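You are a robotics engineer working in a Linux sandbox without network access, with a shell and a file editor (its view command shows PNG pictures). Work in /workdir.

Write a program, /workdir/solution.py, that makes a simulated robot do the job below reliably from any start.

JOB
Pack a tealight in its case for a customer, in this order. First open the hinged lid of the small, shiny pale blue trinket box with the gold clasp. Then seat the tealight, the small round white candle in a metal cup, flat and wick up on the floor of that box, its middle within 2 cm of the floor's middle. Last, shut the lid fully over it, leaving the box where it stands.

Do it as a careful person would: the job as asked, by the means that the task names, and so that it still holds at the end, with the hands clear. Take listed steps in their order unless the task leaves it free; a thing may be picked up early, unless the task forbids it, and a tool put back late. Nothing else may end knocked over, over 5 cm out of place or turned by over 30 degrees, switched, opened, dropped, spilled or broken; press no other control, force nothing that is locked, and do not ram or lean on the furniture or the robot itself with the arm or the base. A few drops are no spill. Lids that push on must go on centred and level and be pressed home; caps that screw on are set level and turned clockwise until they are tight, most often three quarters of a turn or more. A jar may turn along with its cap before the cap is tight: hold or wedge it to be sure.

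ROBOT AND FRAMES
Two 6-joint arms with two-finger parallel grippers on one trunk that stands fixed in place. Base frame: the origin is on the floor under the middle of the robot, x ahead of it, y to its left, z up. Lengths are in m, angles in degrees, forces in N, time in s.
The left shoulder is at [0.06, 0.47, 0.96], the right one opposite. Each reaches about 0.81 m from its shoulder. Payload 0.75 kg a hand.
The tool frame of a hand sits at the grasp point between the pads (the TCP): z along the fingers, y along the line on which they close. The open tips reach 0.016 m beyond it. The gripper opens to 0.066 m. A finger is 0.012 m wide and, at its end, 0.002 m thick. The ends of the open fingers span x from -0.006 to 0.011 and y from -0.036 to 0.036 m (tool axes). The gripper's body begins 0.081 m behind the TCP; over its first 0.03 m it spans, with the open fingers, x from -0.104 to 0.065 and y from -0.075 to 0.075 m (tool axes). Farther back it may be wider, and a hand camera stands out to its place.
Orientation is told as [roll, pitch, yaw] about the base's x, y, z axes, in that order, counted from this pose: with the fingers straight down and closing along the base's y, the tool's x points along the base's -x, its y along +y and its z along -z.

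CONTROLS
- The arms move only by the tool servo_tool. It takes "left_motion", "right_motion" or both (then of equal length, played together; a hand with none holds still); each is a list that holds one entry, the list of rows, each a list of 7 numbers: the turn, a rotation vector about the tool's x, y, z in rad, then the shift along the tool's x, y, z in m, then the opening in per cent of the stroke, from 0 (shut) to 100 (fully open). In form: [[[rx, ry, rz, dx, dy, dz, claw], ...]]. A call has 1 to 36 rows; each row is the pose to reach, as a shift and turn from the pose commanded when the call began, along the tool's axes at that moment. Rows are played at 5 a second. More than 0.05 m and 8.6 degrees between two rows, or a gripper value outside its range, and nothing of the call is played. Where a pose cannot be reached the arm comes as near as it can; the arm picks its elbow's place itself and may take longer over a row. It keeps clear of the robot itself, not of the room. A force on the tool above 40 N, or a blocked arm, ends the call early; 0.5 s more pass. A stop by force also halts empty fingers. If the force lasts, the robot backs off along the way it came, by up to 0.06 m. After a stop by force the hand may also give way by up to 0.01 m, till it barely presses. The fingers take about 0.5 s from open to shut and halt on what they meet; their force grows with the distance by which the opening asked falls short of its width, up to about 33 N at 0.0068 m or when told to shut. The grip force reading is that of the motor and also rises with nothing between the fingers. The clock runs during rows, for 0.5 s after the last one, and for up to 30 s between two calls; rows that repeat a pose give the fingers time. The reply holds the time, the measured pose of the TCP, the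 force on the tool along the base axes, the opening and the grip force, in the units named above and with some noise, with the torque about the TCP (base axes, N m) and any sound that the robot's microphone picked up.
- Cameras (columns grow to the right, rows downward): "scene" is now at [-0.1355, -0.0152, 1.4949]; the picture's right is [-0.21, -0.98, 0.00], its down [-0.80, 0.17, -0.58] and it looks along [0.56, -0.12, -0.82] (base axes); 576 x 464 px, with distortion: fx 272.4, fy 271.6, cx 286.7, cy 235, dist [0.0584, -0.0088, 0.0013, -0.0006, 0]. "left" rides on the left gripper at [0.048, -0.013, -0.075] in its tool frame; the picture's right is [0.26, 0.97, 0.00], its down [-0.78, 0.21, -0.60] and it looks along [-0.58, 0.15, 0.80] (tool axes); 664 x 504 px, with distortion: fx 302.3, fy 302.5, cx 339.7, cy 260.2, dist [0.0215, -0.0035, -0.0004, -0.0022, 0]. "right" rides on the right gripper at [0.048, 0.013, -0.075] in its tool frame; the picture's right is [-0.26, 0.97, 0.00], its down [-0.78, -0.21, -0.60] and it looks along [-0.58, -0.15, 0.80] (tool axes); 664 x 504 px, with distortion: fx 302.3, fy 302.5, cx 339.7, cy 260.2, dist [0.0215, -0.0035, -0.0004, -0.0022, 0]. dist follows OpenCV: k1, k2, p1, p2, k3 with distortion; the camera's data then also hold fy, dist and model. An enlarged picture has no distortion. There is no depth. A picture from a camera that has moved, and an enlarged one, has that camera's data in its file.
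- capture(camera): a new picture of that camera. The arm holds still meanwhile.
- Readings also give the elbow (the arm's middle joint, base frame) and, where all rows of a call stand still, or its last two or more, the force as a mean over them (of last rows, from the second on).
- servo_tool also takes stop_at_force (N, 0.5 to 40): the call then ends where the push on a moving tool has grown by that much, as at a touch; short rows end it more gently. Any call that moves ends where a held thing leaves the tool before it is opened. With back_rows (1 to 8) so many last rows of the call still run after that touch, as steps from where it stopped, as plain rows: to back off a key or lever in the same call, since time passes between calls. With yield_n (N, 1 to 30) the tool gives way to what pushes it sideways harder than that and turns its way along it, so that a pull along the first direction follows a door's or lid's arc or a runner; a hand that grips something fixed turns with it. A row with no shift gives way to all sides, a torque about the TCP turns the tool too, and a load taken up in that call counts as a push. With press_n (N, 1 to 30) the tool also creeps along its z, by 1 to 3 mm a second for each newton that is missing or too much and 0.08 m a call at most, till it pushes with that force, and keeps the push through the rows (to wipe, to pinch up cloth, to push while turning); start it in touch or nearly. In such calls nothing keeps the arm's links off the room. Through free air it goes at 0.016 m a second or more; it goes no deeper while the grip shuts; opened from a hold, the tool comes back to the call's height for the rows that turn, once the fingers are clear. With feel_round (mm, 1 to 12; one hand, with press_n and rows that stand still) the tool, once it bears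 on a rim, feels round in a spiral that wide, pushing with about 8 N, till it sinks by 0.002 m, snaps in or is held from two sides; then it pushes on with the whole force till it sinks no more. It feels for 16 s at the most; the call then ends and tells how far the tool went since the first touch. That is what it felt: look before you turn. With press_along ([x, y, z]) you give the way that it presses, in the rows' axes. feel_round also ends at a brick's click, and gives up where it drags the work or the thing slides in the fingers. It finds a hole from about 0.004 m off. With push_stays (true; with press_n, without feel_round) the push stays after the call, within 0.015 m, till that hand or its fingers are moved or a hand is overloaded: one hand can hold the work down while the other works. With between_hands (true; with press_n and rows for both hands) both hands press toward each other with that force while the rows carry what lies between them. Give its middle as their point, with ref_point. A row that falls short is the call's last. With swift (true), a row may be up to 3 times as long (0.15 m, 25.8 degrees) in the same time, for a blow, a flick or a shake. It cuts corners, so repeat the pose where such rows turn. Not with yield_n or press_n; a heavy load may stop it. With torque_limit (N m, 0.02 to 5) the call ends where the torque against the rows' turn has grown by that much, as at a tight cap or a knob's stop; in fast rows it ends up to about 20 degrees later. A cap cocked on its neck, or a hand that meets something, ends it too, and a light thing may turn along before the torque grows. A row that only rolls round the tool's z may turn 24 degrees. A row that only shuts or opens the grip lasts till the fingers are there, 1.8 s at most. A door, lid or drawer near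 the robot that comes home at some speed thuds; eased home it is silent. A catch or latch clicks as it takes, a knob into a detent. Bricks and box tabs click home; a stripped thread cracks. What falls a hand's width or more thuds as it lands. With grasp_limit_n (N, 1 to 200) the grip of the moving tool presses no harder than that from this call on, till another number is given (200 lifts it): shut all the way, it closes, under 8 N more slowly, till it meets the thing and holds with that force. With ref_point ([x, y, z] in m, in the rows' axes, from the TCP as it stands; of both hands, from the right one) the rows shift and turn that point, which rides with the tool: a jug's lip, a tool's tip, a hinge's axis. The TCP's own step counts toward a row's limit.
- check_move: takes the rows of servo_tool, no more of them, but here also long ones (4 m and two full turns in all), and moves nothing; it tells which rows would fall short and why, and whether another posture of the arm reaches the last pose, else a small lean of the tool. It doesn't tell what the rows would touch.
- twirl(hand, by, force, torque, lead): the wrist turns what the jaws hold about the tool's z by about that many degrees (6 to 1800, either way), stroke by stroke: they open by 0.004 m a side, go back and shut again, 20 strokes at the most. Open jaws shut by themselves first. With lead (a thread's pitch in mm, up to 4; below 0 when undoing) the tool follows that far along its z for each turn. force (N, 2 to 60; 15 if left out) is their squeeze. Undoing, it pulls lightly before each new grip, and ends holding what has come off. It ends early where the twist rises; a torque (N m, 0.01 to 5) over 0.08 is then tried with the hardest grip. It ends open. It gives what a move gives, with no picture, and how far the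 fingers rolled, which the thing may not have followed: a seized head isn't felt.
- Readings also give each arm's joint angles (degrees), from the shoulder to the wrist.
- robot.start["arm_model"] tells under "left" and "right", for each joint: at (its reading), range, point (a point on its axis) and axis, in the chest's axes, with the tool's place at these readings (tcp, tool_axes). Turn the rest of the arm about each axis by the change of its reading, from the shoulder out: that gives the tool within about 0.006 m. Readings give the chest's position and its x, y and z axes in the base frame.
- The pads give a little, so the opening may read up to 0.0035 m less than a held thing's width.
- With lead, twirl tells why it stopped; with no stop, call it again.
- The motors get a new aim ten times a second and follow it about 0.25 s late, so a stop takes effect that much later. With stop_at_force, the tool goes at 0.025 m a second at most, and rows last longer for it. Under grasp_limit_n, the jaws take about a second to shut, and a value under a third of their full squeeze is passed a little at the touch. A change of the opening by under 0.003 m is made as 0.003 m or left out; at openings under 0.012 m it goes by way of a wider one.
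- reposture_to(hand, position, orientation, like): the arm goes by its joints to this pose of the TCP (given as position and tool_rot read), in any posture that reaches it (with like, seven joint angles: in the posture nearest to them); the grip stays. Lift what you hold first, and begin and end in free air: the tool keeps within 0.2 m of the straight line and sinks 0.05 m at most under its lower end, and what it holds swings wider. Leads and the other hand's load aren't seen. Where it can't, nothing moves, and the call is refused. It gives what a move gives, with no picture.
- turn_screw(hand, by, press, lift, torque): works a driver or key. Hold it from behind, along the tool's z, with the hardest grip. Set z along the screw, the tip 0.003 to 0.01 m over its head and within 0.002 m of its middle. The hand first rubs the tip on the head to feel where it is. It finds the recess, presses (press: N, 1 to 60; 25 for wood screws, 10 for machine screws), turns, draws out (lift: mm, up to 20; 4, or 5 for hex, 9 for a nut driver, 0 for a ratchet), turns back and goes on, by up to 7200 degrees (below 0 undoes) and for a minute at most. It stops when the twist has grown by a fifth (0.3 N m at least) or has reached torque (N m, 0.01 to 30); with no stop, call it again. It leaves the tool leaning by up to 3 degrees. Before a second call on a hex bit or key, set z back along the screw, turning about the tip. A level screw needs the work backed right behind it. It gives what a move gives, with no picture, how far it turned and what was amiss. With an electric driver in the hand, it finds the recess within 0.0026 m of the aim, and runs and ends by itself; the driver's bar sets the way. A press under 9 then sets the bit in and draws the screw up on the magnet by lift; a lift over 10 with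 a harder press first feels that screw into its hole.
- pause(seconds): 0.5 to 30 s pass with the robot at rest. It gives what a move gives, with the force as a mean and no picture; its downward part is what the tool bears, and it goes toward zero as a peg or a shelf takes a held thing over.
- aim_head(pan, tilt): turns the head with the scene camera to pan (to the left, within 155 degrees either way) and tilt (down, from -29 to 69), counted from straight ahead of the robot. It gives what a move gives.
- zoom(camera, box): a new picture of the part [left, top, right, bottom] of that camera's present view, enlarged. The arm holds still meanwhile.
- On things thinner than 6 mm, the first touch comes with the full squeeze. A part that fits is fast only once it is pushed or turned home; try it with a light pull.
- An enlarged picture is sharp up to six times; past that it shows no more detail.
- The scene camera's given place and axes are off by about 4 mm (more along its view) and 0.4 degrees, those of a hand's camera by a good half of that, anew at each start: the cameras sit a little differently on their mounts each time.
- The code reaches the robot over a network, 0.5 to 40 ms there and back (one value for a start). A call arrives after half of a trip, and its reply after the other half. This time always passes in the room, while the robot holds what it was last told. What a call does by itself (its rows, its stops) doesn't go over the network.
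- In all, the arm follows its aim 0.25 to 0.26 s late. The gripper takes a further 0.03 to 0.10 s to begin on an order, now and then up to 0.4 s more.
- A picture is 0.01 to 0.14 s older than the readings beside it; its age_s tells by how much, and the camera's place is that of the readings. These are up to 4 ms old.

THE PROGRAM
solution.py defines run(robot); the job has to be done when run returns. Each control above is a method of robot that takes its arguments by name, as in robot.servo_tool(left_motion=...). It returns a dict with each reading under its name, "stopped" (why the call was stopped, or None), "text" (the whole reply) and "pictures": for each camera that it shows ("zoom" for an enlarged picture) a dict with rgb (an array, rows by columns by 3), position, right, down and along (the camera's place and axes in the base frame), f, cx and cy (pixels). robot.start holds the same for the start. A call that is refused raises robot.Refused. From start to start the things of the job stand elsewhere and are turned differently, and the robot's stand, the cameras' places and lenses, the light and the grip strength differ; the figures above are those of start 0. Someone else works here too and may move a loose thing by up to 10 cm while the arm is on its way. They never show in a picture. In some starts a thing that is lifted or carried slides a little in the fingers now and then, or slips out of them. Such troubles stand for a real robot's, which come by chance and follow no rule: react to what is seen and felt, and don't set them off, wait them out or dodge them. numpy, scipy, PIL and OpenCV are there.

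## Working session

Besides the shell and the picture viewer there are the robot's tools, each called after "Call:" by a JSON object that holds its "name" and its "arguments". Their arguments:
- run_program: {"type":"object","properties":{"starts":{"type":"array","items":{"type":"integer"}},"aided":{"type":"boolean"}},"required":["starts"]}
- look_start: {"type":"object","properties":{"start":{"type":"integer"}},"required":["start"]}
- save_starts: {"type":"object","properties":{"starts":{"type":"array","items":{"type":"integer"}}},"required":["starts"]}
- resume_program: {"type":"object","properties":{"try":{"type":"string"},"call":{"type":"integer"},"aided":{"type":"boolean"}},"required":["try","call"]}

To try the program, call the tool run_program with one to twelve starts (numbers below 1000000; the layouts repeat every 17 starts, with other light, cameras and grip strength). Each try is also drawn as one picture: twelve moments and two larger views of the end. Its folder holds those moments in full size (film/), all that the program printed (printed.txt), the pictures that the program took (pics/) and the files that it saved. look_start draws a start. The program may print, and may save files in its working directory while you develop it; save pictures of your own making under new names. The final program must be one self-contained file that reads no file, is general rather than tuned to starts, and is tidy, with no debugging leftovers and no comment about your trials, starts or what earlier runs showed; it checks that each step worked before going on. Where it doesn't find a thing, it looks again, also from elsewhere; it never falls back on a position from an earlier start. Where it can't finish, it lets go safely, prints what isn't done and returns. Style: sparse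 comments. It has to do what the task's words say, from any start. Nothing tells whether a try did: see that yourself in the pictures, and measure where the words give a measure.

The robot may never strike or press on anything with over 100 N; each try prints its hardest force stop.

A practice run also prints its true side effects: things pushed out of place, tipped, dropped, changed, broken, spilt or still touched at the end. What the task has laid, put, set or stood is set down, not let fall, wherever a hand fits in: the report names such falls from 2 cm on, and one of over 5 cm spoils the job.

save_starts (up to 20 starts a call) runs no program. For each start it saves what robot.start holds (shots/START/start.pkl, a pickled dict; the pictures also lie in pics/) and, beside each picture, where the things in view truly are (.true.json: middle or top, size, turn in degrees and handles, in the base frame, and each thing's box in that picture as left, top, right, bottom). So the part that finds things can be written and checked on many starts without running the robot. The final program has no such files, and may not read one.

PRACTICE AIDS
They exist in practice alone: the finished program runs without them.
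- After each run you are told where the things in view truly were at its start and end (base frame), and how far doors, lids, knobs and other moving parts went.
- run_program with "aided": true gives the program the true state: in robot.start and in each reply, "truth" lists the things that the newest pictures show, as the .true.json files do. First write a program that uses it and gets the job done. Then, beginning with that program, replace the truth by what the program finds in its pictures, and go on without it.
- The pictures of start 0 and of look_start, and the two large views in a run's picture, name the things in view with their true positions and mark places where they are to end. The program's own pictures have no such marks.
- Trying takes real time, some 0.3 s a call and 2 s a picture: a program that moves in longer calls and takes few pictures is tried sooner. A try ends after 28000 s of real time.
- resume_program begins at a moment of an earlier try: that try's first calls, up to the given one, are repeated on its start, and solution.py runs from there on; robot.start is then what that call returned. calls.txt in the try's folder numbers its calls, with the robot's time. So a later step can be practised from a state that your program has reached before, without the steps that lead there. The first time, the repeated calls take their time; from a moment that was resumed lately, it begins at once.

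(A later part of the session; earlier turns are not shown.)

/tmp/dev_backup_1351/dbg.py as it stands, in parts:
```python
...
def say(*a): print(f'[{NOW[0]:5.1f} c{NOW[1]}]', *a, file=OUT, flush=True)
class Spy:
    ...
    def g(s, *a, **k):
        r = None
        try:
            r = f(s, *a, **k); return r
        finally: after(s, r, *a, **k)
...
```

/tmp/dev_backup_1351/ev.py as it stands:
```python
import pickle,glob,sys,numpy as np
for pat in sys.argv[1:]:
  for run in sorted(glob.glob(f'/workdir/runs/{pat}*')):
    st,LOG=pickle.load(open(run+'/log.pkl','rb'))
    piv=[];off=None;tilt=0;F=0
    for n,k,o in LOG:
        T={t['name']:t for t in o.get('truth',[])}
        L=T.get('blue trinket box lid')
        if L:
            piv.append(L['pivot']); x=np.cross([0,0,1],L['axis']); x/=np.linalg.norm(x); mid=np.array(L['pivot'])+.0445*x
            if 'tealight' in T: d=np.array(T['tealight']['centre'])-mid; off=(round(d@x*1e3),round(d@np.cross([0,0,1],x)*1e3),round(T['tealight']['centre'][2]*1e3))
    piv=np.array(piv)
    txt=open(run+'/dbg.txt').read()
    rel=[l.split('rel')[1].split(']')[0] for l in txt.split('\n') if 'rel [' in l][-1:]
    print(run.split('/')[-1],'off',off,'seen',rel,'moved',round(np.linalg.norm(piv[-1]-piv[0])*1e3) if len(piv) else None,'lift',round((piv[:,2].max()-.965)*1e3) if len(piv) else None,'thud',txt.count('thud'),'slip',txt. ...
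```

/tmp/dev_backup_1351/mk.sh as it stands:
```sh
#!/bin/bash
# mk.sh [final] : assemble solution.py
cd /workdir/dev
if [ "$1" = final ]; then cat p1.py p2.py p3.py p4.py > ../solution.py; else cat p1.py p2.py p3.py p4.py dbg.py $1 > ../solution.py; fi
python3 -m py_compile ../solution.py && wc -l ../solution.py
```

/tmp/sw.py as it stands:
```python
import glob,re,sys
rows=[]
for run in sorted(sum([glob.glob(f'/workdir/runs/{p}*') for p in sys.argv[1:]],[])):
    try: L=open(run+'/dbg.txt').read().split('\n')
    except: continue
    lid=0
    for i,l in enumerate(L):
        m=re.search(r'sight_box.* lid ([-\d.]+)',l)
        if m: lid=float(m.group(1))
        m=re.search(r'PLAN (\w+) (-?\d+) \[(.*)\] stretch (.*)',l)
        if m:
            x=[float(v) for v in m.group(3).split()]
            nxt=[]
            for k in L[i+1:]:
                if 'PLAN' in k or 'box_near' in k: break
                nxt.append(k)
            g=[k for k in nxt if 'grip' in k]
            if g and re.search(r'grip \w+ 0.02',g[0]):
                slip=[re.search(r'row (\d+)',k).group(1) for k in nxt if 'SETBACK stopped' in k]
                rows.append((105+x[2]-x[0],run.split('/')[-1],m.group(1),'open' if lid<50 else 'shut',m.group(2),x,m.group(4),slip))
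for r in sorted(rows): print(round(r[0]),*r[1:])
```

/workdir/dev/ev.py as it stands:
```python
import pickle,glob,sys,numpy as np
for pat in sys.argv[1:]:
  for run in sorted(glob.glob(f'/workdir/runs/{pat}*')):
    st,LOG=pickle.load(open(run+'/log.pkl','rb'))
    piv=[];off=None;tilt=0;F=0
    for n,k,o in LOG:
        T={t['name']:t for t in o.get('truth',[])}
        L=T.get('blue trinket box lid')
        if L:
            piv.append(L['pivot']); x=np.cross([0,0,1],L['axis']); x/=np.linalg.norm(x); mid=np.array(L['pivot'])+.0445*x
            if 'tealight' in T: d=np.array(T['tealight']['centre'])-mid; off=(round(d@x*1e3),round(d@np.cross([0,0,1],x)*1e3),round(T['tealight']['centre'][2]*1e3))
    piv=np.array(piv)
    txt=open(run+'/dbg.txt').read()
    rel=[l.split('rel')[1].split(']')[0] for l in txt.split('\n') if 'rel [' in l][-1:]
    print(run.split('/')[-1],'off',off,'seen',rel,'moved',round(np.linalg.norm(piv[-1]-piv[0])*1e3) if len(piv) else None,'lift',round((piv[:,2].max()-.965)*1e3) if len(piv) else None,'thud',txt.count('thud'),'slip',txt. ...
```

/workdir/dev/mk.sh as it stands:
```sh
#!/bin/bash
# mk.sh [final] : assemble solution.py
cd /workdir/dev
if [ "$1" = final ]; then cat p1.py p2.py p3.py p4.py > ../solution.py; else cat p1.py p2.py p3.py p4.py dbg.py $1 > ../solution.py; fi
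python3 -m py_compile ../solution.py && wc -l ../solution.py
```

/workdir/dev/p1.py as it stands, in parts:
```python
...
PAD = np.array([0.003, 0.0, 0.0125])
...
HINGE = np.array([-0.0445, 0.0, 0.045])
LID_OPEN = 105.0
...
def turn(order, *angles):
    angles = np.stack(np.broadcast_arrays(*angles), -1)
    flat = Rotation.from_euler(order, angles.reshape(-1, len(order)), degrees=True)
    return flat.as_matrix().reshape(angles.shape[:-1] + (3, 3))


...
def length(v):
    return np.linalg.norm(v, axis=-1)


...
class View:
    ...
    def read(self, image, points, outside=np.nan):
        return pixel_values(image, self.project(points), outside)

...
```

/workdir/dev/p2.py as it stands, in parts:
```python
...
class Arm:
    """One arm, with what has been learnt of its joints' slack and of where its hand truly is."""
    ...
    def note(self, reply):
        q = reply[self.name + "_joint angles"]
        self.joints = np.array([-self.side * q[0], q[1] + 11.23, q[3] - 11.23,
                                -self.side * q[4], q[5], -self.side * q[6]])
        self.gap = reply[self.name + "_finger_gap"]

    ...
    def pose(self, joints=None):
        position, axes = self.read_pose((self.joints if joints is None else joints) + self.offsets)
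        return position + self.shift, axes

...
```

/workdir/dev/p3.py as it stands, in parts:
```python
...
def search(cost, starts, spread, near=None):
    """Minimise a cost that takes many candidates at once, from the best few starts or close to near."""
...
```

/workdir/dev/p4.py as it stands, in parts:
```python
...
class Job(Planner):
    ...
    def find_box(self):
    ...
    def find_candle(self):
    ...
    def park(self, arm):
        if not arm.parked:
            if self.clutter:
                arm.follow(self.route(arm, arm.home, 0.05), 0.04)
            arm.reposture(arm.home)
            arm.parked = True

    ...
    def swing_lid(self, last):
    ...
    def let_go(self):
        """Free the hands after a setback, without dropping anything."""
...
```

```bash
cd /workdir; python3 dev/ev.py 024; python3 /tmp/sw.py 023 024 | cut -c1-130; grep -v "follow 0.005\|box_near\|!!" runs/024_start69/dbg.txt | cut -c1-200 | sed -n '/SETBACK stopped in row 7/,+12p'; grep -B12 "SETBACK stopped in row 7" runs/024_start69/dbg.txt | cut -c1-200
```

```text
024_start18 off (-4, -1, 933) seen [' [-1.6 -0.2  5. '] moved 4 lift 0 thud 0 slip 0 sb 0
024_start23 off (-3, 2, 933) seen [' [-3.4  1.6  5. '] moved 0 lift 1 thud 0 slip 0 sb 0
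024_start35 off (-1, -3, 933) seen [' [ 1.  -1.3  5. '] moved 3 lift 1 thud 0 slip 0 sb 0
024_start6 off (-2, 1, 933) seen [' [-2.4  1.7  5. '] moved 2 lift 0 thud 1 slip 1 sb 1
024_start69 off (-1, -2, 933) seen [' [-2.1 -0.6  5. '] moved 8 lift 0 thud 1 slip 2 sb 3
024_start74 off (0, 0, 933) seen [' [-1.   0.2  5. '] moved 3 lift 0 thud 1 slip 0 sb 0
66 024_start74 right open 6 [-13.7, -32.0, -52.3, 0.1, -0.6, 180.0] 0.577 []
68 023_start74 right open 4 [-16.2, -34.2, -53.3, -0.1, 0.2, 0.0] 0.574 []
70 023_start23 right shut 4 [-17.1, -34.8, -52.5, -0.1, -0.3, 0.0] 0.573 []
73 024_start74 right shut 4 [-15.7, -31.3, -47.3, 0.1, -0.5, 0.0] 0.573 []
77 024_start6 right shut 4 [-16.8, -31.0, -45.2, -0.1, -9.6, 0.0] 0.573 ['24']
77 023_start74 right shut 4 [-16.2, -29.0, -43.9, 0.1, -0.3, 0.0] 0.574 []
86 023_start75 right open 8 [-21.7, -30.2, -40.6, -0.3, 0.2, 0.0] 0.584 []
95 024_start6 right open 6 [-13.3, -17.4, -23.1, 0.0, -1.2, 180.0] 0.577 []
95 023_start75 right shut 9 [-20.8, -25.6, -30.4, -0.1, -0.8, 0.0] 0.587 []
126 023_start14 left open 1 [42.7, 53.2, 63.3, 0.3, -0.8, 180.0] 0.573 []
126 023_start50 right shut 1 [44.2, 54.9, 65.0, -0.1, 1.3, 180.0] 0.574 []
126 023_start69 right open 2 [50.1, 60.6, 70.9, -0.6, 1.4, 180.0] 0.573 []
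126 024_start69 right open 2 [50.1, 60.6, 70.9, -0.6, 1.4, 180.0] 0.573 []
126 024_start69 right open 2 [50.1, 60.6, 70.9, -0.6, 1.4, 180.0] 0.573 ['19']
126 023_start50 right open 1 [44.0, 54.4, 64.9, -0.1, 0.9, 180.0] 0.572 []
126 024_start18 right open 2 [49.6, 60.5, 70.7, 0.1, 1.1, 180.0] 0.573 []
126 024_start18 left shut 2 [50.8, 61.9, 72.0, -0.1, -1.3, 180.0] 0.573 []
126 024_start69 right shut 2 [51.3, 61.9, 72.5, 0.3, 1.9, 180.0] 0.573 []
126 023_start69 left shut 2 [50.7, 61.5, 72.0, 4.7, -1.6, 180.0] 0.574 []
126 024_start35 left shut 2 [50.1, 60.1, 71.4, 0.0, -0.8, 180.0] 0.572 []
126 024_start35 left open 2 [49.3, 59.5, 70.7, -0.1, -1.3, 180.0] 0.572 []
126 023_start14 left shut 1 [43.2, 53.2, 64.7, 0.1, -1.3, 180.0] 0.572 []
127 023_start23 left open 3 [56.6, 67.0, 78.6, 0.2, 3.2, 180.0] 0.575 []
127 024_start23 left open 3 [55.8, 66.4, 77.8, 0.5, 2.9, 180.0] 0.576 []
127 024_start23 left shut 4 [56.1, 67.1, 78.5, 0.0, 3.1, 180.0] 0.577 []
133 023_start38 left open 5 [19.0, 33.0, 47.0, -5.6, 2.7, 180.0] 0.578 []
133 023_start21 left open 6 [18.2, 33.6, 46.5, -6.8, 2.3, 180.0] 0.577 []
136 023_start38 left shut 6 [16.8, 36.1, 47.4, -4.6, 3.2, 180.0] 0.579 ['23']
136 023_start21 left shut 7 [15.0, 31.2, 46.5, -5.3, 3.8, 180.0] 0.579 []
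[124.7 c61] SETBACK stopped in row 7 (left hand): the held thing left the tool; the commanded pose is now the measured one
[126.0 c62] open 0.046 0.0456
[132.2 c67] candle_in True  0.98/60 wick 0.73 [584.4 226.  920. ]
[132.2 c67] spot (array([380.,   0., 920.]), np.float64(15.104544337653174))
[144.7 c68] open 0.066 0.0656
[150.0 c70] sight_candle 1  0.77/60 wick 0.54 10.5 [577.7 233.3 920. ] rel [ -19.3 -296.7    0. ] l shift [-0.  -0.  -0.1] dq [-0.   0.2  0.2  0.9  0.  -0. ]
[150.0 c70] survey left 0
[157.3 c73] sight_candle 0  0.91/60 wick 0.50 1.9 [578.4 235.1 920. ] rel [ -19.4 -298.6    0. ] l shift [-0.  -0.  -0.4] dq [-0.   0.2  0.3  1.1  0.  -0. ]
[157.3 c73] PLAN left 0 [-36.1  15.9   0.3  -0.2   0.    0. ] stretch 0.56
[159.6 c74]   follow 0.012 miss [-1.3  0.6 -2.8] z 938.5 dq [-0.   0.1  0.3  0.1  0.1 -0. ] gap 0.0656 F [0.5, 0.2, 4.9]
[160.9 c75]   follow 0.012 miss [ 0.9 -0.7  3.3] z 944.7 dq [-0.  -0.1 -0.4  0.   0.2  0.2] gap 0.0656 F [-0.4, -1.2, -7.1]
[162.3 c76]   follow 0.012 miss [-0.1 -0.2 -3.4] z 937.9 dq [-0.   0.3  0.1  0.  -0.1 -0.1] gap 0.0656 F [-8.0, 3.0, 1.6]
[163.6 c77]   follow 0.012 miss [ 0.8 -0.6  6.2] z 947.6 dq [-0.  -0.6 -0.   0.  -0.2  0.2] gap 0.0656 F [18.6, -8.9, -0.5]
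[ 87.2 c45] box_near  0.79/187 lid 100.9 (array([469.8, -43.7, 920. ]), 162.4)
[ 87.2 c47] candle_in True  0.98/60 wick 0.67 [590.8 261.2 920. ]
[ 87.2 c47] spot (array([380.,   0., 920.]), np.float64(15.104544337653174))
[106.0 c52] sight_candle 1  0.98/60 wick 0.55 9.0 [581.9 264.8 920. ] rel [ -13.3 -328.     0. ] l shift [ 0.  -0.  -0.1] dq [ 0.   0.1  0.2 -0.1  0.1 -0. ]
[106.0 c52] survey left 0
[113.2 c55] sight_candle 0  0.91/60 wick 0.51 2.8 [583.4 270.  920. ] rel [ -13.2 -333.4    0. ] l shift [-0.  -0.  -0.3] dq [-0.   0.2  0.3  0.9  0.1 -0. ]
[113.2 c55] PLAN left 0 [-38.6  16.3   0.5   0.2   0.    0. ] stretch 0.551
[115.5 c56]   follow 0.012 miss [ 2.4 -0.   1.6] z 943.0 dq [ 0.1 -0.1 -0.  -0.  -0.6  0.2] gap 0.066 F [2.8, -1.7, 6.5]
[116.4 c57]   follow 0.012 miss [ 0.7 -0.5 -0.3] z 941.1 dq [-0.   0.   0.1 -0.  -0.3  0. ] gap 0.066 F [-3.1, 2.5, 1.6]
[119.0 c58] grip left 0.0371 12.7
[120.9 c60] sight_load  0.92/37 wick 0.45 (array([ 2.5,  0.4, 10.4]), array([-12.9,   1.1, -55.8])) gap 0.0371
[124.7 c61] !! servo_tool stopped in row 7 (left hand): the held thing left the tool; the commanded pose is now the measured one []
[124.7 c61] SETBACK stopped in row 7 (left hand): the held thing left the tool; the commanded pose is now the measured one
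```

```bash
cd /workdir; cat > /tmp/slipr.py <<'E'
import pickle,glob,sys,re,numpy as np
src=''.join(open(f'/workdir/dev/p{i}.py').read() for i in (1,2,3,4))
exec(src)
np.set_printoptions(suppress=True,precision=1)
def nums(s): return np.array([float(v) for v in re.findall(r'-?\d+\.?\d*',s)])
for run in sorted(sum([glob.glob(f'/workdir/runs/{p}*') for p in sys.argv[1:]],[])):
    L=open(run+'/dbg.txt').read().split('\n')
    if not any('left the tool' in l for l in L): continue
    st,LOG=pickle.load(open(run+'/log.pkl','rb'))
    class F: start=st
    cal={};g=None
    for l in L:
        m=re.search(r'([lr]) shift \[(.*?)\] dq \[(.*?)\]',l)
        if m: cal[m.group(1)]=(nums(m.group(2))/1e3,nums(m.group(3)))
        m=re.search(r'box_near.*array\(\[(.*?)\]\), (.*)\)',l)
        if m: bp=nums(m.group(1))/1e3; by=float(m.group(2))
        m=re.search(r' c(\d+)\] grip (\w+) (0.\d+)',l)
        if m: g=(int(m.group(1)),m.group(2),float(m.group(3)))
        m=re.search(r' c(\d+)\] SETBACK stopped in row (\d+).*left the tool',l)
        if m and g[2]<.03:
            a=Arm(F,g[1]); a.shift,a.offsets=cal[g[1][0]]
            out=[]
            for c in (g[0],int(m.group(1))):
                a.note(LOG[c-1][2]); p,R=a.pose()
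                q=(p+R@PAD-bp)@turn('Z',by)-HINGE
                out.append(f'r {np.hypot(q[0],q[2])*1e3:.1f} y {q[1]*1e3:.1f} ang {np.degrees(np.arctan2(q[2],q[0])):.0f}')
            print(run.split('/')[-1],g[1],'row',m.group(2),' -> '.join(out))
E
python3 /tmp/slipr.py 018 019 020 022 023 024
```

```text
018_start38 left row 18 r 98.7 y -1.6 ang 6 -> r 100.0 y 0.3 ang 60
019_start58 right row 23 r 96.6 y -0.7 ang 94 -> r 94.9 y -1.5 ang 22
020_start75 left row 17 r 98.1 y -0.4 ang 3 -> r 95.4 y -0.4 ang 52
020_start76 left row 19 r 98.0 y -1.9 ang 5 -> r 97.6 y 0.0 ang 60
022_start14 left row 29 r 96.3 y 0.7 ang 105 -> r 101.0 y -0.8 ang 14
022_start74 left row 24 r 99.2 y 0.4 ang 106 -> r 97.7 y -0.1 ang 18
022_start75 left row 16 r 97.6 y -0.4 ang 2 -> r 91.1 y -1.7 ang 47
023_start38 left row 23 r 94.6 y 0.2 ang 104 -> r 97.8 y 0.1 ang 26
024_start6 right row 24 r 95.4 y 0.4 ang 106 -> r 93.7 y 0.5 ang 18
024_start69 right row 19 r 96.1 y 0.0 ang 3 -> r 94.5 y 0.0 ang 54
```

```bash
cd /workdir/dev; python3 - <<'E'
import pickle
st,LOG=pickle.load(open('/workdir/runs/024_start6/log.pkl','rb'))
for n,k,o in LOG:
    if n=='capture':
        print([t for t in o['truth'] if 'trinket' in t['name']]); break
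E
cat > exp_pinch.py <<'E'


def _exp(robot):
    global PINCH_FORCE
    job = Job(robot)
    _follow = Arm.follow
    def probe(arm, tag):
        o = robot.capture(camera=arm.name)
        L = [t for t in o['truth'] if t['name'] == 'blue trinket box lid']
        p, R = arm.pose(); q = (p + R @ PAD - job.box.position) @ job.box.axes - HINGE
        a = np.degrees(np.arctan2(q[2], q[0])) - 1.8
        if not L: return
        L = L[0]; piv = np.array(L['pivot'])
        if tag == 0: probe.p0, probe.a0 = piv, L[KEY] - a
        probe.out.append(f"{a:.0f}:{L[KEY]-a-probe.a0:+.1f}/{length((piv-probe.p0)[:2])*1e3:.0f}/{(piv[2]-.965)*1e3:.0f}")
    def follow(s, way, step=0.025, stride=0.045):
        if len(way) < 25 or s.opening > 0: return _follow(s, way, step, stride)
        probe.out = []; probe(s, 0)
        try:
            cuts = [0, 15, 24, len(way)]
            for a, b in zip(cuts, cuts[1:]):
                h = _follow(s, way[a:b], step, stride); probe(s, 1)
        finally: say('CREEP', PINCH_FORCE, s.name, ' '.join(probe.out))
        return h
    Arm.follow = follow
    for force in (3, 5, 8):
        PINCH_FORCE = force
        for last in (LID_OPEN - 1, -1.5):
            try:
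                for arm in job.arms: job.park(arm)
                job.find_box()
                if job.clutter is None: job.find_candle()
                if abs(job.box.lid - last) > 30: job.swing_lid(last)
            except Setback as e:
                say('CREEP slip', force); job.let_go()
_run = _exp
KEY = 'angle_deg'
E
```

```text
[{'name': 'blue trinket box lid', 'centre': [0.388, -0.066, 0.971], 'handles': [[0.407, -0.018, 0.967]], 'moves': 'turns', 'axis': [0.93, -0.37, 0.0], 'pivot': [0.372, -0.107, 0.965], 'now': -0.0, 'shut_open': [0.0, 105.0]}]
```

```bash
cd /workdir/dev; sed -i "s/KEY = 'angle_deg'/KEY = 'now'/" exp_pinch.py; bash mk.sh exp_pinch.py
```

```text
1284 ../solution.py
```

Call:
{"name": "run_program", "arguments": {"starts": [38,76,69,6,14,75], "aided": true}}

```text
start 38: the program ran to its end; ended at 240 s after 131 calls; force stops 0; side effects: none; picture: runs/025_start38/film.png
truly, at the start (base frame, m): blue trinket box lid middle [0.429, 0.05, 0.971], turned to -0.0 degrees (shut 0.0, open 105.0); tealight middle [0.347, 0.192, 0.928], turned -44.0 degrees; purple gift box lid middle [0.561, 0.17, 1.036], turned to 0.1 degrees (shut 0.0, open 115.0); blue trinket box middle [0.429, 0.05, 0.942], turned 172.0 degrees; gift box middle [0.567, 0.17, 0.977], turned -90.0 degrees; sponge middle [0.57, -0.3, 0.936]; orange-handled panda mug middle [0.579, 0.345, 0.96], turned -90.0 degrees; water jug middle [0.65, -0.56, 1.005], turned 110.0 degrees; spray bottle trigger middle [0.693, -0.33, 1.145], turned to -0.0 degrees (shut 0.0, open 20.0)
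truly, at the end (base frame, m): blue trinket box lid middle [0.43, 0.045, 0.971], turned to -0.0 degrees (shut 0.0, open 105.0); tealight middle [0.347, 0.192, 0.928], turned -44.0 degrees; trinket blue top [0.43, 0.045, 0.925], turned 173.0 degrees; blue trinket box middle [0.43, 0.045, 0.942], turned 173.0 degrees; purple gift box lid middle [0.561, 0.17, 1.036], turned to 0.1 degrees (shut 0.0, open 115.0); gift box middle [0.567, 0.17, 0.977], turned -90.0 degrees; china spoon middle [0.642, -0.02, 0.924], turned -70.0 degrees; orange-handled panda mug middle [0.579, 0.345, 0.96], turned -90.0 degrees; cat mug middle [0.768, 0.183, 0.97], turned -94.0 degrees; wooden mug lid middle [0.772, 0.2, 1.032], turned -94.0 degrees; wooden mug lid middle [0.782, 0.05, 1.015], turned -82.0 degrees; bear mug middle [0.782, 0.034, 0.961], turned -82.0 degrees; sponge middle [0.57, -0.3, 0.936]; water jug middle [0.65, -0.56, 1.005], turned 110.0 degrees; spray bottle trigger middle [0.693, -0.33, 1.145], turned to -0.0 degrees (shut 0.0, open 20.0); pink-eared cat lid middle [0.782, 0.36, 1.004], turned -84.0 degrees
truly, parts that move: blue trinket box lid turns from 0 (shut) to 105 (open) degrees: -0 at the start, -0 to 105 on the way, -0 at the end; purple gift box lid turns from 0 (shut) to 115 (open) degrees: 0.1 at the start, 0.1 to 0.1 on the way, 0.1 at the end; spray bottle trigger turns from 0 (shut) to 20 (open) degrees: -0 at the start, -0 to -0 on the way, -0 at the end

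start 76: the program ran to its end; ended at 256 s after 139 calls; force stops 0; side effects: none; picture: runs/025_start76/film.png
truly, at the start (base frame, m): blue trinket box lid middle [0.355, 0.08, 0.971], turned to -0.0 degrees (shut 0.0, open 105.0); tealight middle [0.376, 0.221, 0.928], turned 21.0 degrees; blue trinket box middle [0.355, 0.08, 0.942], turned 137.0 degrees; purple gift box lid middle [0.649, 0.272, 1.036], turned to 0.1 degrees (shut 0.0, open 115.0); water jug middle [0.7, -0.51, 1.005], turned 110.0 degrees; gift box middle [0.655, 0.272, 0.977], turned -90.0 degrees; sponge middle [0.62, -0.25, 0.936]
truly, at the end (base frame, m): blue trinket box lid middle [0.352, 0.087, 0.971], turned to -0.0 degrees (shut 0.0, open 105.0); tealight middle [0.376, 0.221, 0.928], turned 21.0 degrees; blue trinket box middle [0.352, 0.087, 0.942], turned 140.0 degrees; purple gift box lid middle [0.649, 0.272, 1.036], turned to 0.1 degrees (shut 0.0, open 115.0); gift box middle [0.655, 0.272, 0.977], turned -90.0 degrees; china spoon middle [0.73, 0.082, 0.924], turned -70.0 degrees; orange-handled panda mug middle [0.667, 0.447, 0.96], turned -90.0 degrees; water jug middle [0.7, -0.51, 1.005], turned 110.0 degrees
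truly, parts that move: blue trinket box lid turns from 0 (shut) to 105 (open) degrees: -0 at the start, -0 to 105 on the way, -0 at the end; purple gift box lid turns from 0 (shut) to 115 (open) degrees: 0.1 at the start, 0.1 to 0.1 on the way, 0.1 at the end

start 69: the program ran to its end; ended at 267 s after 143 calls; force stops 0; side effects: none; picture: runs/025_start69/film.png
truly, at the start (base frame, m): blue trinket box lid middle [0.457, -0.035, 0.971], turned to -0.0 degrees (shut 0.0, open 105.0); tealight middle [0.584, 0.269, 0.928], turned -102.0 degrees; blue trinket box middle [0.457, -0.035, 0.942], turned -107.0 degrees
truly, at the end (base frame, m): blue trinket box lid middle [0.471, -0.04, 0.971], turned to -0.0 degrees (shut 0.0, open 105.0); tealight middle [0.584, 0.269, 0.928], turned -102.0 degrees; trinket blue top [0.471, -0.04, 0.925], turned -108.0 degrees; blue trinket box middle [0.471, -0.04, 0.942], turned -108.0 degrees; sponge middle [0.67, -0.25, 0.936]; china spoon middle [0.78, 0.078, 0.924], turned -70.0 degrees; purple gift box lid middle [0.699, 0.269, 1.036], turned to 0.1 degrees (shut 0.0, open 115.0); gift box middle [0.705, 0.269, 0.977], turned -90.0 degrees
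truly, parts that move: blue trinket box lid turns from 0 (shut) to 105 (open) degrees: -0 at the start, -0 to 105 on the way, -0 at the end; purple gift box lid turns from 0 (shut) to 115 (open) degrees: 0.1 at the start, 0.1 to 0.1 on the way, 0.1 at the end; spray bottle trigger turns from 0 (shut) to 20 (open) degrees: -0 at the start, -0 to -0 on the way, -0 at the end

start 6: the program ran to its end; ended at 268 s after 137 calls; force stops 0; side effects: none; picture: runs/025_start6/film.png
truly, at the start (base frame, m): blue trinket box lid middle [0.388, -0.066, 0.971], turned to -0.0 degrees (shut 0.0, open 105.0); tealight middle [0.402, 0.273, 0.928], turned 149.0 degrees; blue trinket box middle [0.388, -0.066, 0.942], turned 158.0 degrees; purple gift box lid middle [0.642, 0.22, 1.036], turned to 0.1 degrees (shut 0.0, open 115.0); gift box middle [0.648, 0.22, 0.977], turned -90.0 degrees
truly, at the end (base frame, m): blue trinket box lid middle [0.382, -0.084, 0.971], turned to -0.0 degrees (shut 0.0, open 105.0); tealight middle [0.402, 0.273, 0.928], turned 149.0 degrees; trinket blue top [0.382, -0.084, 0.925], turned 157.0 degrees; blue trinket box middle [0.382, -0.084, 0.942], turned 157.0 degrees; china spoon middle [0.723, 0.029, 0.924], turned -70.0 degrees; sponge middle [0.67, -0.25, 0.936]; purple gift box lid middle [0.642, 0.22, 1.036], turned to 0.1 degrees (shut 0.0, open 115.0); gift box middle [0.648, 0.22, 0.977], turned -90.0 degrees; orange-handled panda mug middle [0.66, 0.395, 0.96], turned -90.0 degrees
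truly, parts that move: blue trinket box lid turns from 0 (shut) to 105 (open) degrees: -0 at the start, -0 to 105 on the way, -0 at the end; purple gift box lid turns from 0 (shut) to 115 (open) degrees: 0.1 at the start, 0.1 to 0.1 on the way, 0.1 at the end; spray bottle trigger turns from 0 (shut) to 20 (open) degrees: -0 at the start, -0 to -0 on the way, -0 at the end

start 14: the program ran to its end; ended at 272 s after 140 calls; force stops 0; side effects: none; picture: runs/025_start14/film.png
truly, at the start (base frame, m): blue trinket box lid middle [0.428, -0.012, 0.971], turned to -0.0 degrees (shut 0.0, open 105.0); tealight middle [0.471, 0.17, 0.928], turned 116.0 degrees; blue trinket box middle [0.428, -0.012, 0.942], turned -101.0 degrees; purple gift box lid middle [0.639, 0.12, 1.036], turned to 0.1 degrees (shut 0.0, open 115.0); gift box middle [0.645, 0.12, 0.977], turned -90.0 degrees
truly, at the end (base frame, m): blue trinket box lid middle [0.436, -0.014, 0.971], turned to -0.0 degrees (shut 0.0, open 105.0); tealight middle [0.471, 0.17, 0.928], turned 116.0 degrees; trinket blue top [0.436, -0.014, 0.925], turned -103.0 degrees; blue trinket box middle [0.436, -0.014, 0.942], turned -103.0 degrees; purple gift box lid middle [0.639, 0.12, 1.036], turned to 0.1 degrees (shut 0.0, open 115.0); gift box middle [0.645, 0.12, 0.977], turned -90.0 degrees; china spoon middle [0.72, -0.071, 0.924], turned -70.0 degrees; orange-handled panda mug middle [0.657, 0.295, 0.96], turned -90.0 degrees
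truly, parts that move: blue trinket box lid turns from 0 (shut) to 105 (open) degrees: -0 at the start, -0 to 105 on the way, -0 at the end; purple gift box lid turns from 0 (shut) to 115 (open) degrees: 0.1 at the start, 0.1 to 0.1 on the way, 0.1 at the end

start 75: the program ran to its end; ended at 255 s after 139 calls; force stops 0; side effects: none; picture: runs/025_start75/film.png
truly, at the start (base frame, m): blue trinket box lid middle [0.454, -0.083, 0.971], turned to -0.0 degrees (shut 0.0, open 105.0); tealight middle [0.365, 0.212, 0.928], turned -147.0 degrees; blue trinket box middle [0.454, -0.083, 0.942], turned 176.0 degrees; purple gift box lid middle [0.605, 0.17, 1.036], turned to 0.1 degrees (shut 0.0, open 115.0); gift box middle [0.611, 0.17, 0.977], turned -90.0 degrees
truly, at the end (base frame, m): blue trinket box lid middle [0.454, -0.085, 0.971], turned to -0.0 degrees (shut 0.0, open 105.0); tealight middle [0.365, 0.212, 0.928], turned -147.0 degrees; trinket blue top [0.454, -0.086, 0.925], turned 176.0 degrees; blue trinket box middle [0.454, -0.086, 0.942], turned 176.0 degrees; china spoon middle [0.686, -0.02, 0.924], turned -70.0 degrees; purple gift box lid middle [0.605, 0.17, 1.036], turned to 0.1 degrees (shut 0.0, open 115.0); gift box middle [0.611, 0.17, 0.977], turned -90.0 degrees; sponge middle [0.62, -0.3, 0.936]; wooden mug lid middle [0.826, 0.05, 1.015], turned -82.0 degrees; bear mug middle [0.826, 0.034, 0.961], turned -82.0 degrees; orange-handled panda mug middle [0.623, 0.345, 0.96], turned -90.0 degrees; cat mug middle [0.812, 0.183, 0.97], turned -94.0 degrees; wooden mug lid middle [0.816, 0.2, 1.032], turned -94.0 degrees; spray bottle trigger middle [0.743, -0.33, 1.145], turned to -0.0 degrees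 (shut 0.0, open 20.0); spray bottle middle [0.78, -0.33, 1.055], turned 0.0 degrees; artificial tulip middle [0.636, 0.766, 0.935], turned -90.0 degrees
truly, parts that move: blue trinket box lid turns from 0 (shut) to 105 (open) degrees: -0 at the start, -0 to 105 on the way, -0 at the end; purple gift box lid turns from 0 (shut) to 115 (open) degrees: 0.1 at the start, 0.1 to 0.1 on the way, 0.1 at the end; spray bottle trigger turns from 0 (shut) to 20 (open) degrees: -0 at the start, -0 to -0 on the way, -0 at the end
```

```bash
cd /workdir; for r in runs/025*; do echo == $r; grep -h "CREEP\|SETBACK\|Error\|thud" $r/dbg.txt | cut -c1-150; done
```

```text
== runs/025_start14
[ 42.0 c27] CREEP 3 left 0:+0.0/0/0 44:-0.7/3/0 85:-0.5/3/0 103:+0.1/3/0
[ 84.3 c45] !! servo_tool stopped in row 10 (left hand): the held thing left the tool; the commanded pose is now the measured one ['heard: thud']
[ 84.3 c45] SETBACK stopped in row 10 (left hand): the held thing left the tool; the commanded pose is now the measured one
[ 84.3 c45] CREEP 3 left 104:+0.0/0/0 58:-2.3/2/0
[ 84.3 c45] CREEP slip 3
[131.6 c71] CREEP 5 left 1:+0.0/0/0 44:-2.2/4/0 86:-2.6/7/0 103:-2.3/7/0
[179.0 c94] CREEP 5 left 97:+0.0/0/0 55:-1.2/0/0 14:-1.3/1/0 -1:-1.4/1/0
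[221.1 c114] CREEP 8 left -0:+0.0/0/0 43:+0.2/3/0 85:-0.1/3/0 102:+0.1/3/0
[268.8 c138] CREEP 8 left 101:+0.0/0/0 57:-1.2/0/0 18:-1.9/4/0 2:-2.7/2/0
== runs/025_start38
[ 35.7 c25] CREEP 3 left 0:+0.0/0/0 43:+1.3/1/0 86:+1.5/1/0 103:+1.4/1/0
[ 78.5 c47] CREEP 3 left 105:+0.0/0/0 60:-0.4/1/0 20:-0.9/1/0 1:-1.2/1/0
[117.6 c68] CREEP 5 left 0:+0.0/0/0 43:+0.1/1/0 85:+0.2/1/0 103:-0.9/1/0
[157.6 c88] CREEP 5 left 104:+0.0/0/1 60:+0.7/1/0 19:+0.1/1/0 0:-0.7/1/0
[196.1 c108] CREEP 8 left 1:+0.0/0/0 42:+0.3/0/0 86:-0.9/1/0 103:-0.4/2/0
[237.2 c128] !! servo_tool None ['heard: thud']
[237.2 c129] CREEP 8 left 102:+0.0/0/0 58:+0.5/1/0 19:-0.5/2/0 2:-2.1/1/0
== runs/025_start6
[ 43.4 c27] CREEP 3 right 1:+0.0/0/0 45:+0.4/1/0 87:+0.7/1/0 104:+0.7/0/0
[ 90.6 c48] CREEP 3 right 104:+0.0/0/0 59:-0.9/0/0 15:-0.9/2/0 0:-1.5/2/0
[135.7 c71] CREEP 5 right -1:+0.0/0/0 45:+0.1/3/0 87:+1.1/3/0 104:-5.8/11/0
[177.3 c90] !! servo_tool None ['heard: thud']
[177.3 c91] CREEP 5 right 99:+0.0/0/0 55:-1.1/0/0 13:-1.3/3/0 1:-1.7/4/1
[220.6 c113] CREEP 8 right 0:+0.0/0/0 45:+0.4/0/0 87:+2.4/0/2 104:-2.7/9/0
[265.0 c134] !! servo_tool None ['heard: thud']
[265.0 c135] CREEP 8 right 101:+0.0/0/0 57:+0.5/0/0 13:+0.6/0/0 -1:+0.5/1/1
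== runs/025_start69
[ 37.9 c24] CREEP 3 right -2:+0.0/0/0 43:-0.4/3/0 86:-1.0/5/0 103:-1.4/7/0
[ 87.4 c50] !! servo_tool None ['heard: thud']
[ 87.4 c51] CREEP 3 right 104:+0.0/0/0 58:-1.5/1/0 16:-2.1/1/0 1:-1.7/1/0
[129.2 c72] CREEP 5 right 0:+0.0/0/0 43:-0.8/2/0 85:-0.0/2/0 103:+0.8/2/0
[174.4 c94] !! servo_tool None ['heard: thud']
[174.4 c95] CREEP 5 right 103:+0.0/0/1 60:-0.6/1/0 15:-2.8/2/0 0:-1.5/2/0
[218.3 c118] CREEP 8 right -2:+0.0/0/0 42:+1.4/2/0 84:+1.4/2/0 103:-1.9/8/0
[264.2 c141] CREEP 8 right 103:+0.0/0/0 60:-2.1/0/0 18:-3.2/1/0 2:-3.1/1/0
== runs/025_start75
[ 41.6 c28] CREEP 3 right 0:+0.0/0/0 44:-0.6/3/0 87:-0.2/3/0 104:+0.0/3/0
[ 84.6 c48] !! servo_tool None ['heard: thud']
[ 84.6 c49] CREEP 3 right 102:+0.0/0/0 58:-3.0/1/0 15:-2.7/5/0 1:-1.9/5/0
[128.5 c73] CREEP 5 right 0:+0.0/0/0 45:-0.4/2/0 88:+0.2/2/0 104:+0.5/2/0
[168.0 c93] !! servo_tool stopped in row 11 (right hand): the held thing left the tool; the commanded pose is now the measured one ['heard: thud, thud
[168.0 c93] SETBACK stopped in row 11 (right hand): the held thing left the tool; the commanded pose is now the measured one
[168.0 c93] CREEP 5 right 106:+0.0/0/0 62:+17.8/34/0
[168.0 c93] CREEP slip 5
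[211.6 c116] CREEP 8 right 1:+0.0/0/0 44:-0.9/3/0 87:+0.2/4/0 104:+1.3/4/0
[252.8 c137] CREEP 8 right 105:+0.0/0/1 59:-2.2/0/0 15:-2.1/2/0 2:-2.0/3/0
== runs/025_start76
[ 40.0 c27] CREEP 3 left 1:+0.0/0/0 43:-0.1/1/0 86:+1.2/2/2 104:+0.4/1/0
[ 83.7 c50] CREEP 3 left 105:+0.0/0/0 58:+0.0/4/0 17:-0.8/4/0 2:-2.1/4/0
[127.3 c74] CREEP 5 left 1:+0.0/0/0 43:-0.1/2/0 86:-0.3/2/0 105:-0.5/3/0
[168.9 c94] CREEP 5 left 104:+0.0/0/1 59:-0.1/2/0 15:-0.5/4/0 -1:+0.3/4/0
[211.9 c117] CREEP 8 left -0:+0.0/0/0 43:+0.6/1/0 86:-0.6/1/0 103:-1.1/2/0
[253.3 c136] !! servo_tool None ['heard: thud']
[253.3 c137] CREEP 8 left 102:+0.0/0/0 59:+0.5/5/0 15:-1.9/4/0 2:-2.7/3/0
```

```bash
cd /workdir; grep -n "c8[0-9]\]\|c9[0-4]\]" runs/025_start75/dbg.txt | cut -c1-200; ls runs/025_start75/pics | tr '\n' ' '; python3 - <<'E'
import pickle
st,LOG=pickle.load(open('/workdir/runs/025_start75/log.pkl','rb'))
import cv2, numpy as np
ims=[]
for c in range(84,100):
    n,k,o=LOG[c-1]
    print(c,n,[ (t['pivot'],t['axis'],t['now']) for t in o.get('truth',[]) if t['name']=='blue trinket box lid'], o.get('right_finger_gap'), o.get('right_finger_force'))
    if n=='capture' and 'right' in o['pictures']: ims.append(o['pictures']['right']['rgb'][...,::-1])
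cv2.imwrite('/tmp/a.jpg',np.hstack(ims))
E
```

```text
55:[145.9 c81] sight_box 1  0.72/124 lid 104.4 3.2 r shift [-10.6  -6.1   0.3] dq [-1.7 -0.6 -0.2  5.2  0.6 -1.7]
56:[145.9 c81] survey right 7
57:[152.0 c83] sight_box 0  0.77/125 lid 104.3 1.0 r shift [-10.9  -5.2   0.3] dq [-1.6 -0.5 -0.2  5.2  0.7 -1.6]
58:[152.0 c83] PLAN right 8 [-20.  -21.9 -22.6  -0.5  -0.5   0. ] stretch 0.584
59:[153.6 c84]   follow 0.012 miss [ 0.5 -1.1 -0.7] z 1075.5 dq [-0.2  0.1 -0.   0.2  0.2 -0.1] gap 0.0458 F [2.8, 2.3, 7.8]
60:[154.6 c85]   follow 0.012 miss [-0.6  0.9 -1.9] z 1069.5 dq [ 0.1  0.1  0.1  0.2 -0.1  0. ] gap 0.0458 F [5.1, 2.2, 7.3]
61:[155.8 c86]   follow 0.012 miss [1.6 0.2 1. ] z 1072.4 dq [-0.1  0.  -0.2  0.2 -0.3 -0.1] gap 0.0458 F [10.1, 7.8, 0.4]
62:[156.7 c87]   follow 0.012 miss [ 0.8 -1.1  0.2] z 1071.7 dq [-0.1 -0.1  0.  -0.  -0.1 -0.2] gap 0.0458 F [18.1, 10.6, 6.2]
63:[157.8 c88]   follow 0.012 miss [-2.5 -0.  -3.3] z 1068.2 dq [ 0.2  0.   0.4 -0.   0.2  0. ] gap 0.0459 F [-10.2, -7.3, -3.8]
64:[160.8 c89] grip right 0.0239 6.3
65:[165.0 c91]   follow 0.012 miss [-0.4 -2.   8.2] z 1071.0 dq [-0.2 -0.7 -0.3  0.3  0.3 -0. ] gap 0.0239 F [-13.7, -14.2, -1.6]
66:[168.0 c93] !! servo_tool stopped in row 11 (right hand): the held thing left the tool; the commanded pose is now the measured one ['heard: thud, thud']
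67:[168.0 c93] SETBACK stopped in row 11 (right hand): the held thing left the tool; the commanded pose is now the measured one
68:[168.0 c93]   follow 0.012 miss [-0.9  0.6 -3.5] z 1005.3 dq [ 0.1  0.3  0.1 -0.  -0.  -0.1] gap 0.0153 F [-10.7, -9.5, -5.7]
69:[168.0 c93] CREEP 5 right 106:+0.0/0/0 62:+17.8/34/0
70:[168.0 c93] CREEP slip 5
71:[169.3 c94] open 0.046 0.0463
000_left.json 000_left.png 000_right.json 000_right.png 000_scene.json 000_scene.png 004_scene.json 004_scene.png 005_zoom.json 005_zoom.png 006_zoom.json 006_zoom.png 007_zoom.json 007_zoom.png 008_zoom.json 008_zoom.png 009_zoom.json 009_zoom.png 014_right.json 014_right.png 017_right.json 017_right.png 026_right.json 026_right.png 029_right.json 029_right.png 031_right.json 031_right.png 034_right.json 034_right.png 040_zoom.json 040_zoom.png 044_right.json 044_right.png 047_right.json 047_right.png 053_right.json 053_right.png 055_right.json 055_right.png 058_right.json 058_right.png 060_right.json 060_right.png 067_zoom.json 067_zoom.png 071_right.json 071_right.png 076_right.json 076_right.png 083_right.json 083_right.png 086_right.json 086_right.png 088_right.json 088_right.png 090_right.json 090_right.png 096_zoom.json 096_zoom.png 100_right.json 100_right.png 103_right.json 103_right.png 111_right.json 111_right.png 113_right.json 113_right.png 121_zoom.json 121_zoom.png 125_right.json 125_right.png 127_right.json 127_right.png 134_right.json 134_right.png 136_right.json 136_right.png 139_right.json 139_right.png 141_right.json 141_right.png 147_zoom.json 147_zoom.png 150_right.json 150_right.png 153_right.json 153_right.png 158_right.json 158_right.png 160_right.json 160_right.png 163_right.json 163_right.png 165_right.json 165_right.png 84 servo_tool [([0.451, -0.133, 0.965], [1.0, -0.07, 0.0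], 105.0)] 0.0458 0.0
85 servo_tool [([0.451, -0.133, 0.965], [1.0, -0.07, 0.0], 105.0)] 0.0458 0.0
86 servo_tool [([0.451, -0.133, 0.965], [1.0, -0.07, 0.0], 105.0)] 0.0458 0.2
87 servo_tool [([0.451, -0.133, 0.965], [1.0, -0.07, 0.0], 105.0)] 0.0458 0.0
88 servo_tool [([0.451, -0.133, 0.965], [1.0, -0.07, 0.0], 105.0)] 0.0459 0.0
89 servo_tool [([0.449, -0.133, 0.965], [1.0, -0.08, 0.0], 104.7)] 0.0239 6.3
90 capture [([0.449, -0.133, 0.965], [1.0, -0.08, 0.0], 104.7)] None None
91 servo_tool [([0.454, -0.099, 0.965], [1.0, -0.07, 0.0], 78.9)] 0.0239 3.8
92 capture [([0.454, -0.099, 0.965], [1.0, -0.07, 0.0], 78.9)] None None
93 servo_tool [([0.451, -0.127, 0.965], [1.0, -0.08, 0.0], -0.0)] 0.0153 0.2
94 servo_tool [([0.451, -0.127, 0.965], [1.0, -0.08, 0.0], -0.0)] 0.0463 0.1
95 servo_tool [([0.451, -0.127, 0.965], [1.0, -0.08, 0.0], -0.0)] 0.0463 0.1
96 servo_tool [([0.451, -0.127, 0.965], [1.0, -0.08, 0.0], -0.0)] 0.0463 0.0
97 servo_tool [([0.451, -0.127, 0.965], [1.0, -0.08, 0.0], -0.0)] 0.0463 0.1
98 reposture_to [([0.451, -0.127, 0.965], [1.0, -0.08, 0.0], -0.0)] 0.0463 0.1
99 zoom [([0.451, -0.127, 0.965], [1.0, -0.08, 0.0], -0.0)] None None
```

View /tmp/a.jpg

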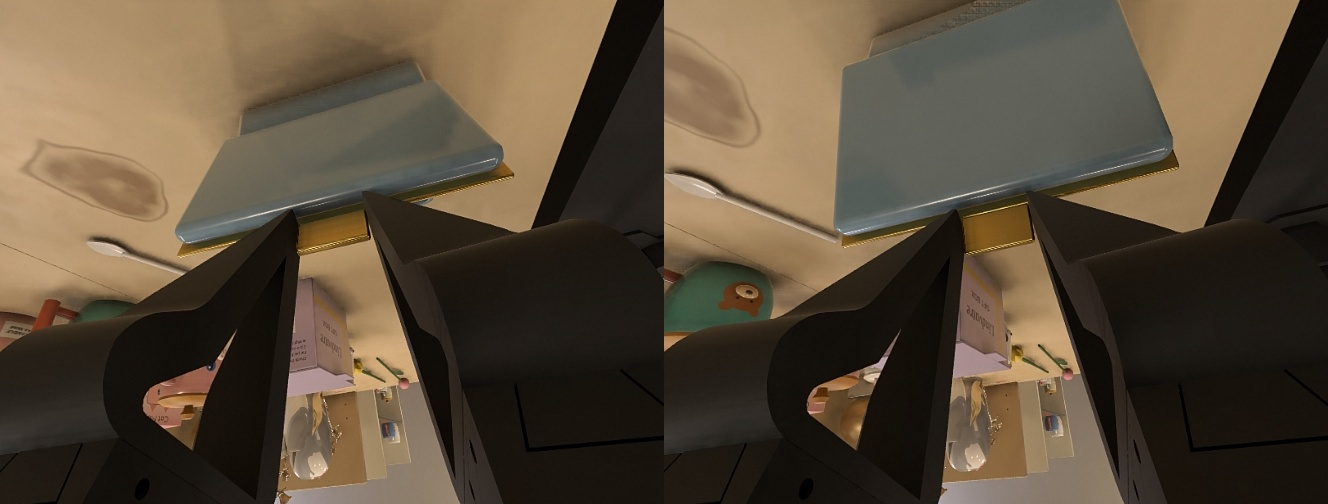

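```bash
cd /workdir; grep -n "c3[5-9]\]\|c4[0-5]\]" runs/025_start14/dbg.txt | cut -c1-200; python3 - <<'E'
import pickle
st,LOG=pickle.load(open('/workdir/runs/025_start14/log.pkl','rb'))
import cv2, numpy as np
ims=[]
for c in range(40,47):
    n,k,o=LOG[c-1]
    print(c,n,[ (t['pivot'],t['axis'],t['now']) for t in o.get('truth',[]) if t['name']=='blue trinket box lid'], o.get('left_finger_gap'), o.get('left_finger_force'), len(k['left_motion'][0]) if n=='servo_tool' else '')
    if n=='capture' and 'left' in o['pictures']: ims.append(o['pictures']['left']['rgb'][...,::-1])
cv2.imwrite('/tmp/a.jpg',np.hstack(ims))
E
sed -n 38,50p runs/025_start14/calls.txt | cut -c1-160
```

```text
22:[ 65.4 c36] sight_box 1  0.90/128 lid 103.6 0.8 l shift [-0.7  1.7 -0.5] dq [ 0.1 -0.2  0.  -1.2 -0.7 -1.4]
23:[ 65.4 c36] survey left 1
24:[ 71.6 c38] sight_box 0  0.80/34 lid 103.6 1.3 l shift [ 0.3  1.4 -0.4] dq [ 0.1 -0.2  0.1 -1.2 -0.8 -1.5]
25:[ 71.6 c38] PLAN left 1 [ 43.3  53.2  64.    0.1  -0.8 180. ] stretch 0.573
26:[ 73.3 c39]   follow 0.012 miss [-0.5 -0.3  2. ] z 1074.1 dq [-0.1  0.  -0.4  0.   0.3 -0.5] gap 0.0458 F [3.7, -7.0, 6.6]
27:[ 74.2 c40]   follow 0.012 miss [ 0.6 -1.   0.6] z 1067.9 dq [-0.   0.2 -0.4  0.   0.  -0.1] gap 0.0458 F [11.7, -21.1, 4.6]
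28:[ 77.1 c41] grip left 0.0238 2.0
29:[ 80.9 c43]   follow 0.012 miss [ 0.7  0.  -2.8] z 1056.6 dq [ 0.1  0.2  0.1 -0.1 -0.1 -0.2] gap 0.0238 F [10.4, -21.9, 2.6]
30:[ 84.3 c45] !! servo_tool stopped in row 10 (left hand): the held thing left the tool; the commanded pose is now the measured one ['heard: thud']
31:[ 84.3 c45] SETBACK stopped in row 10 (left hand): the held thing left the tool; the commanded pose is now the measured one
32:[ 84.3 c45]   follow 0.012 miss [-2.  -1.3 -0.6] z 1006.0 dq [-0.2 -0.1  0.3 -0.1 -0.4 -0.5] gap 0.0 F [-0.6, -2.3, 0.2]
33:[ 84.3 c45] CREEP 3 left 104:+0.0/0/0 58:-2.3/2/0
34:[ 84.3 c45] CREEP slip 3
40 servo_tool [([0.475, -0.022, 0.965], [0.19, 0.98, 0.0], 105.0)] 0.0458 0.1 2
41 servo_tool [([0.475, -0.023, 0.965], [0.2, 0.98, 0.0], 104.8)] 0.0238 2.0 4
42 capture [([0.475, -0.023, 0.965], [0.2, 0.98, 0.0], 104.8)] None None 
43 servo_tool [([0.475, -0.021, 0.965], [0.2, 0.98, 0.0], 56.5)] 0.0238 2.4 16
44 capture [([0.475, -0.021, 0.965], [0.2, 0.98, 0.0], 56.5)] None None 
45 servo_tool [([0.473, -0.02, 0.965], [0.19, 0.98, 0.0], -0.0)] 0.0 14.1 10
46 servo_tool [([0.473, -0.02, 0.965], [0.19, 0.98, 0.0], -0.0)] 0.0458 0.0 3
38 71.6 s capture
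39 73.3 s servo_tool
40 74.2 s servo_tool
41 77.1 s servo_tool
42 77.2 s capture
43 80.9 s servo_tool
44 80.9 s capture
45 84.3 s servo_tool
46 85.9 s servo_tool
47 87.0 s servo_tool
48 88.1 s servo_tool
49 89.1 s servo_tool
50 94.3 s servo_tool
```

View /tmp/a.jpg

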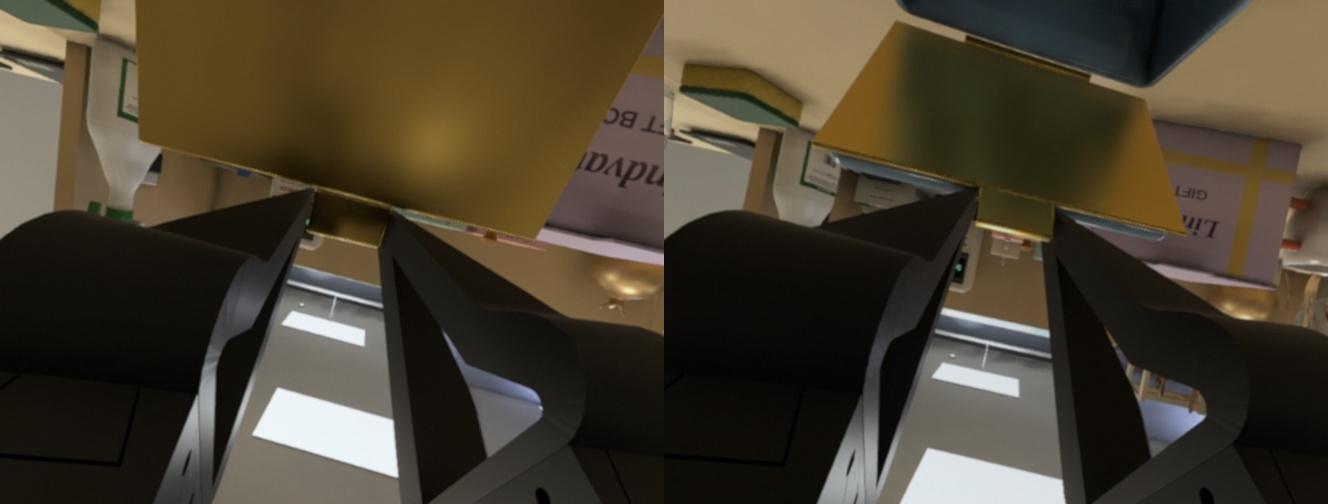

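```bash
cd /workdir; python3 - <<'E'
import pickle
st,LOG=pickle.load(open('/workdir/runs/025_start14/log.pkl','rb'))
rows=LOG[44][1]['left_motion'][0]
open('solution.py','w').write(f'''
import numpy as np, cv2
from scipy.spatial.transform import Rotation as Ro
ROWS=np.array({rows!r})
def run(robot):
    p=np.zeros(3);R=np.eye(3);ims=[]
    for r in ROWS:
        R2=Ro.from_rotvec(r[:3]).as_matrix()
        row=list(Ro.from_matrix(R.T@R2).as_rotvec())+list((r[3:6]-p)@R)+[0.0]
        p,R=r[3:6],R2
        o=robot.servo_tool(left_motion=[[[float(v) for v in row]]])
        c=robot.capture(camera='left')
        L=[(t['pivot'],t['now']) for t in c['truth'] if t['name']=='blue trinket box lid']
        print(o['stopped'],o['left_finger_gap'],o['left_finger_force'],L)
        ims.append(cv2.resize(c['pictures']['left']['rgb'][130:290,230:450,::-1],None,fx=1.5,fy=1.5))
    while len(ims)%5: ims.append(ims[0]*0)
    cv2.imwrite('seq.jpg',np.vstack([np.hstack(ims[k:k+5]) for k in range(0,len(ims),5)]))
''')
E
```

```text
(no output)
```

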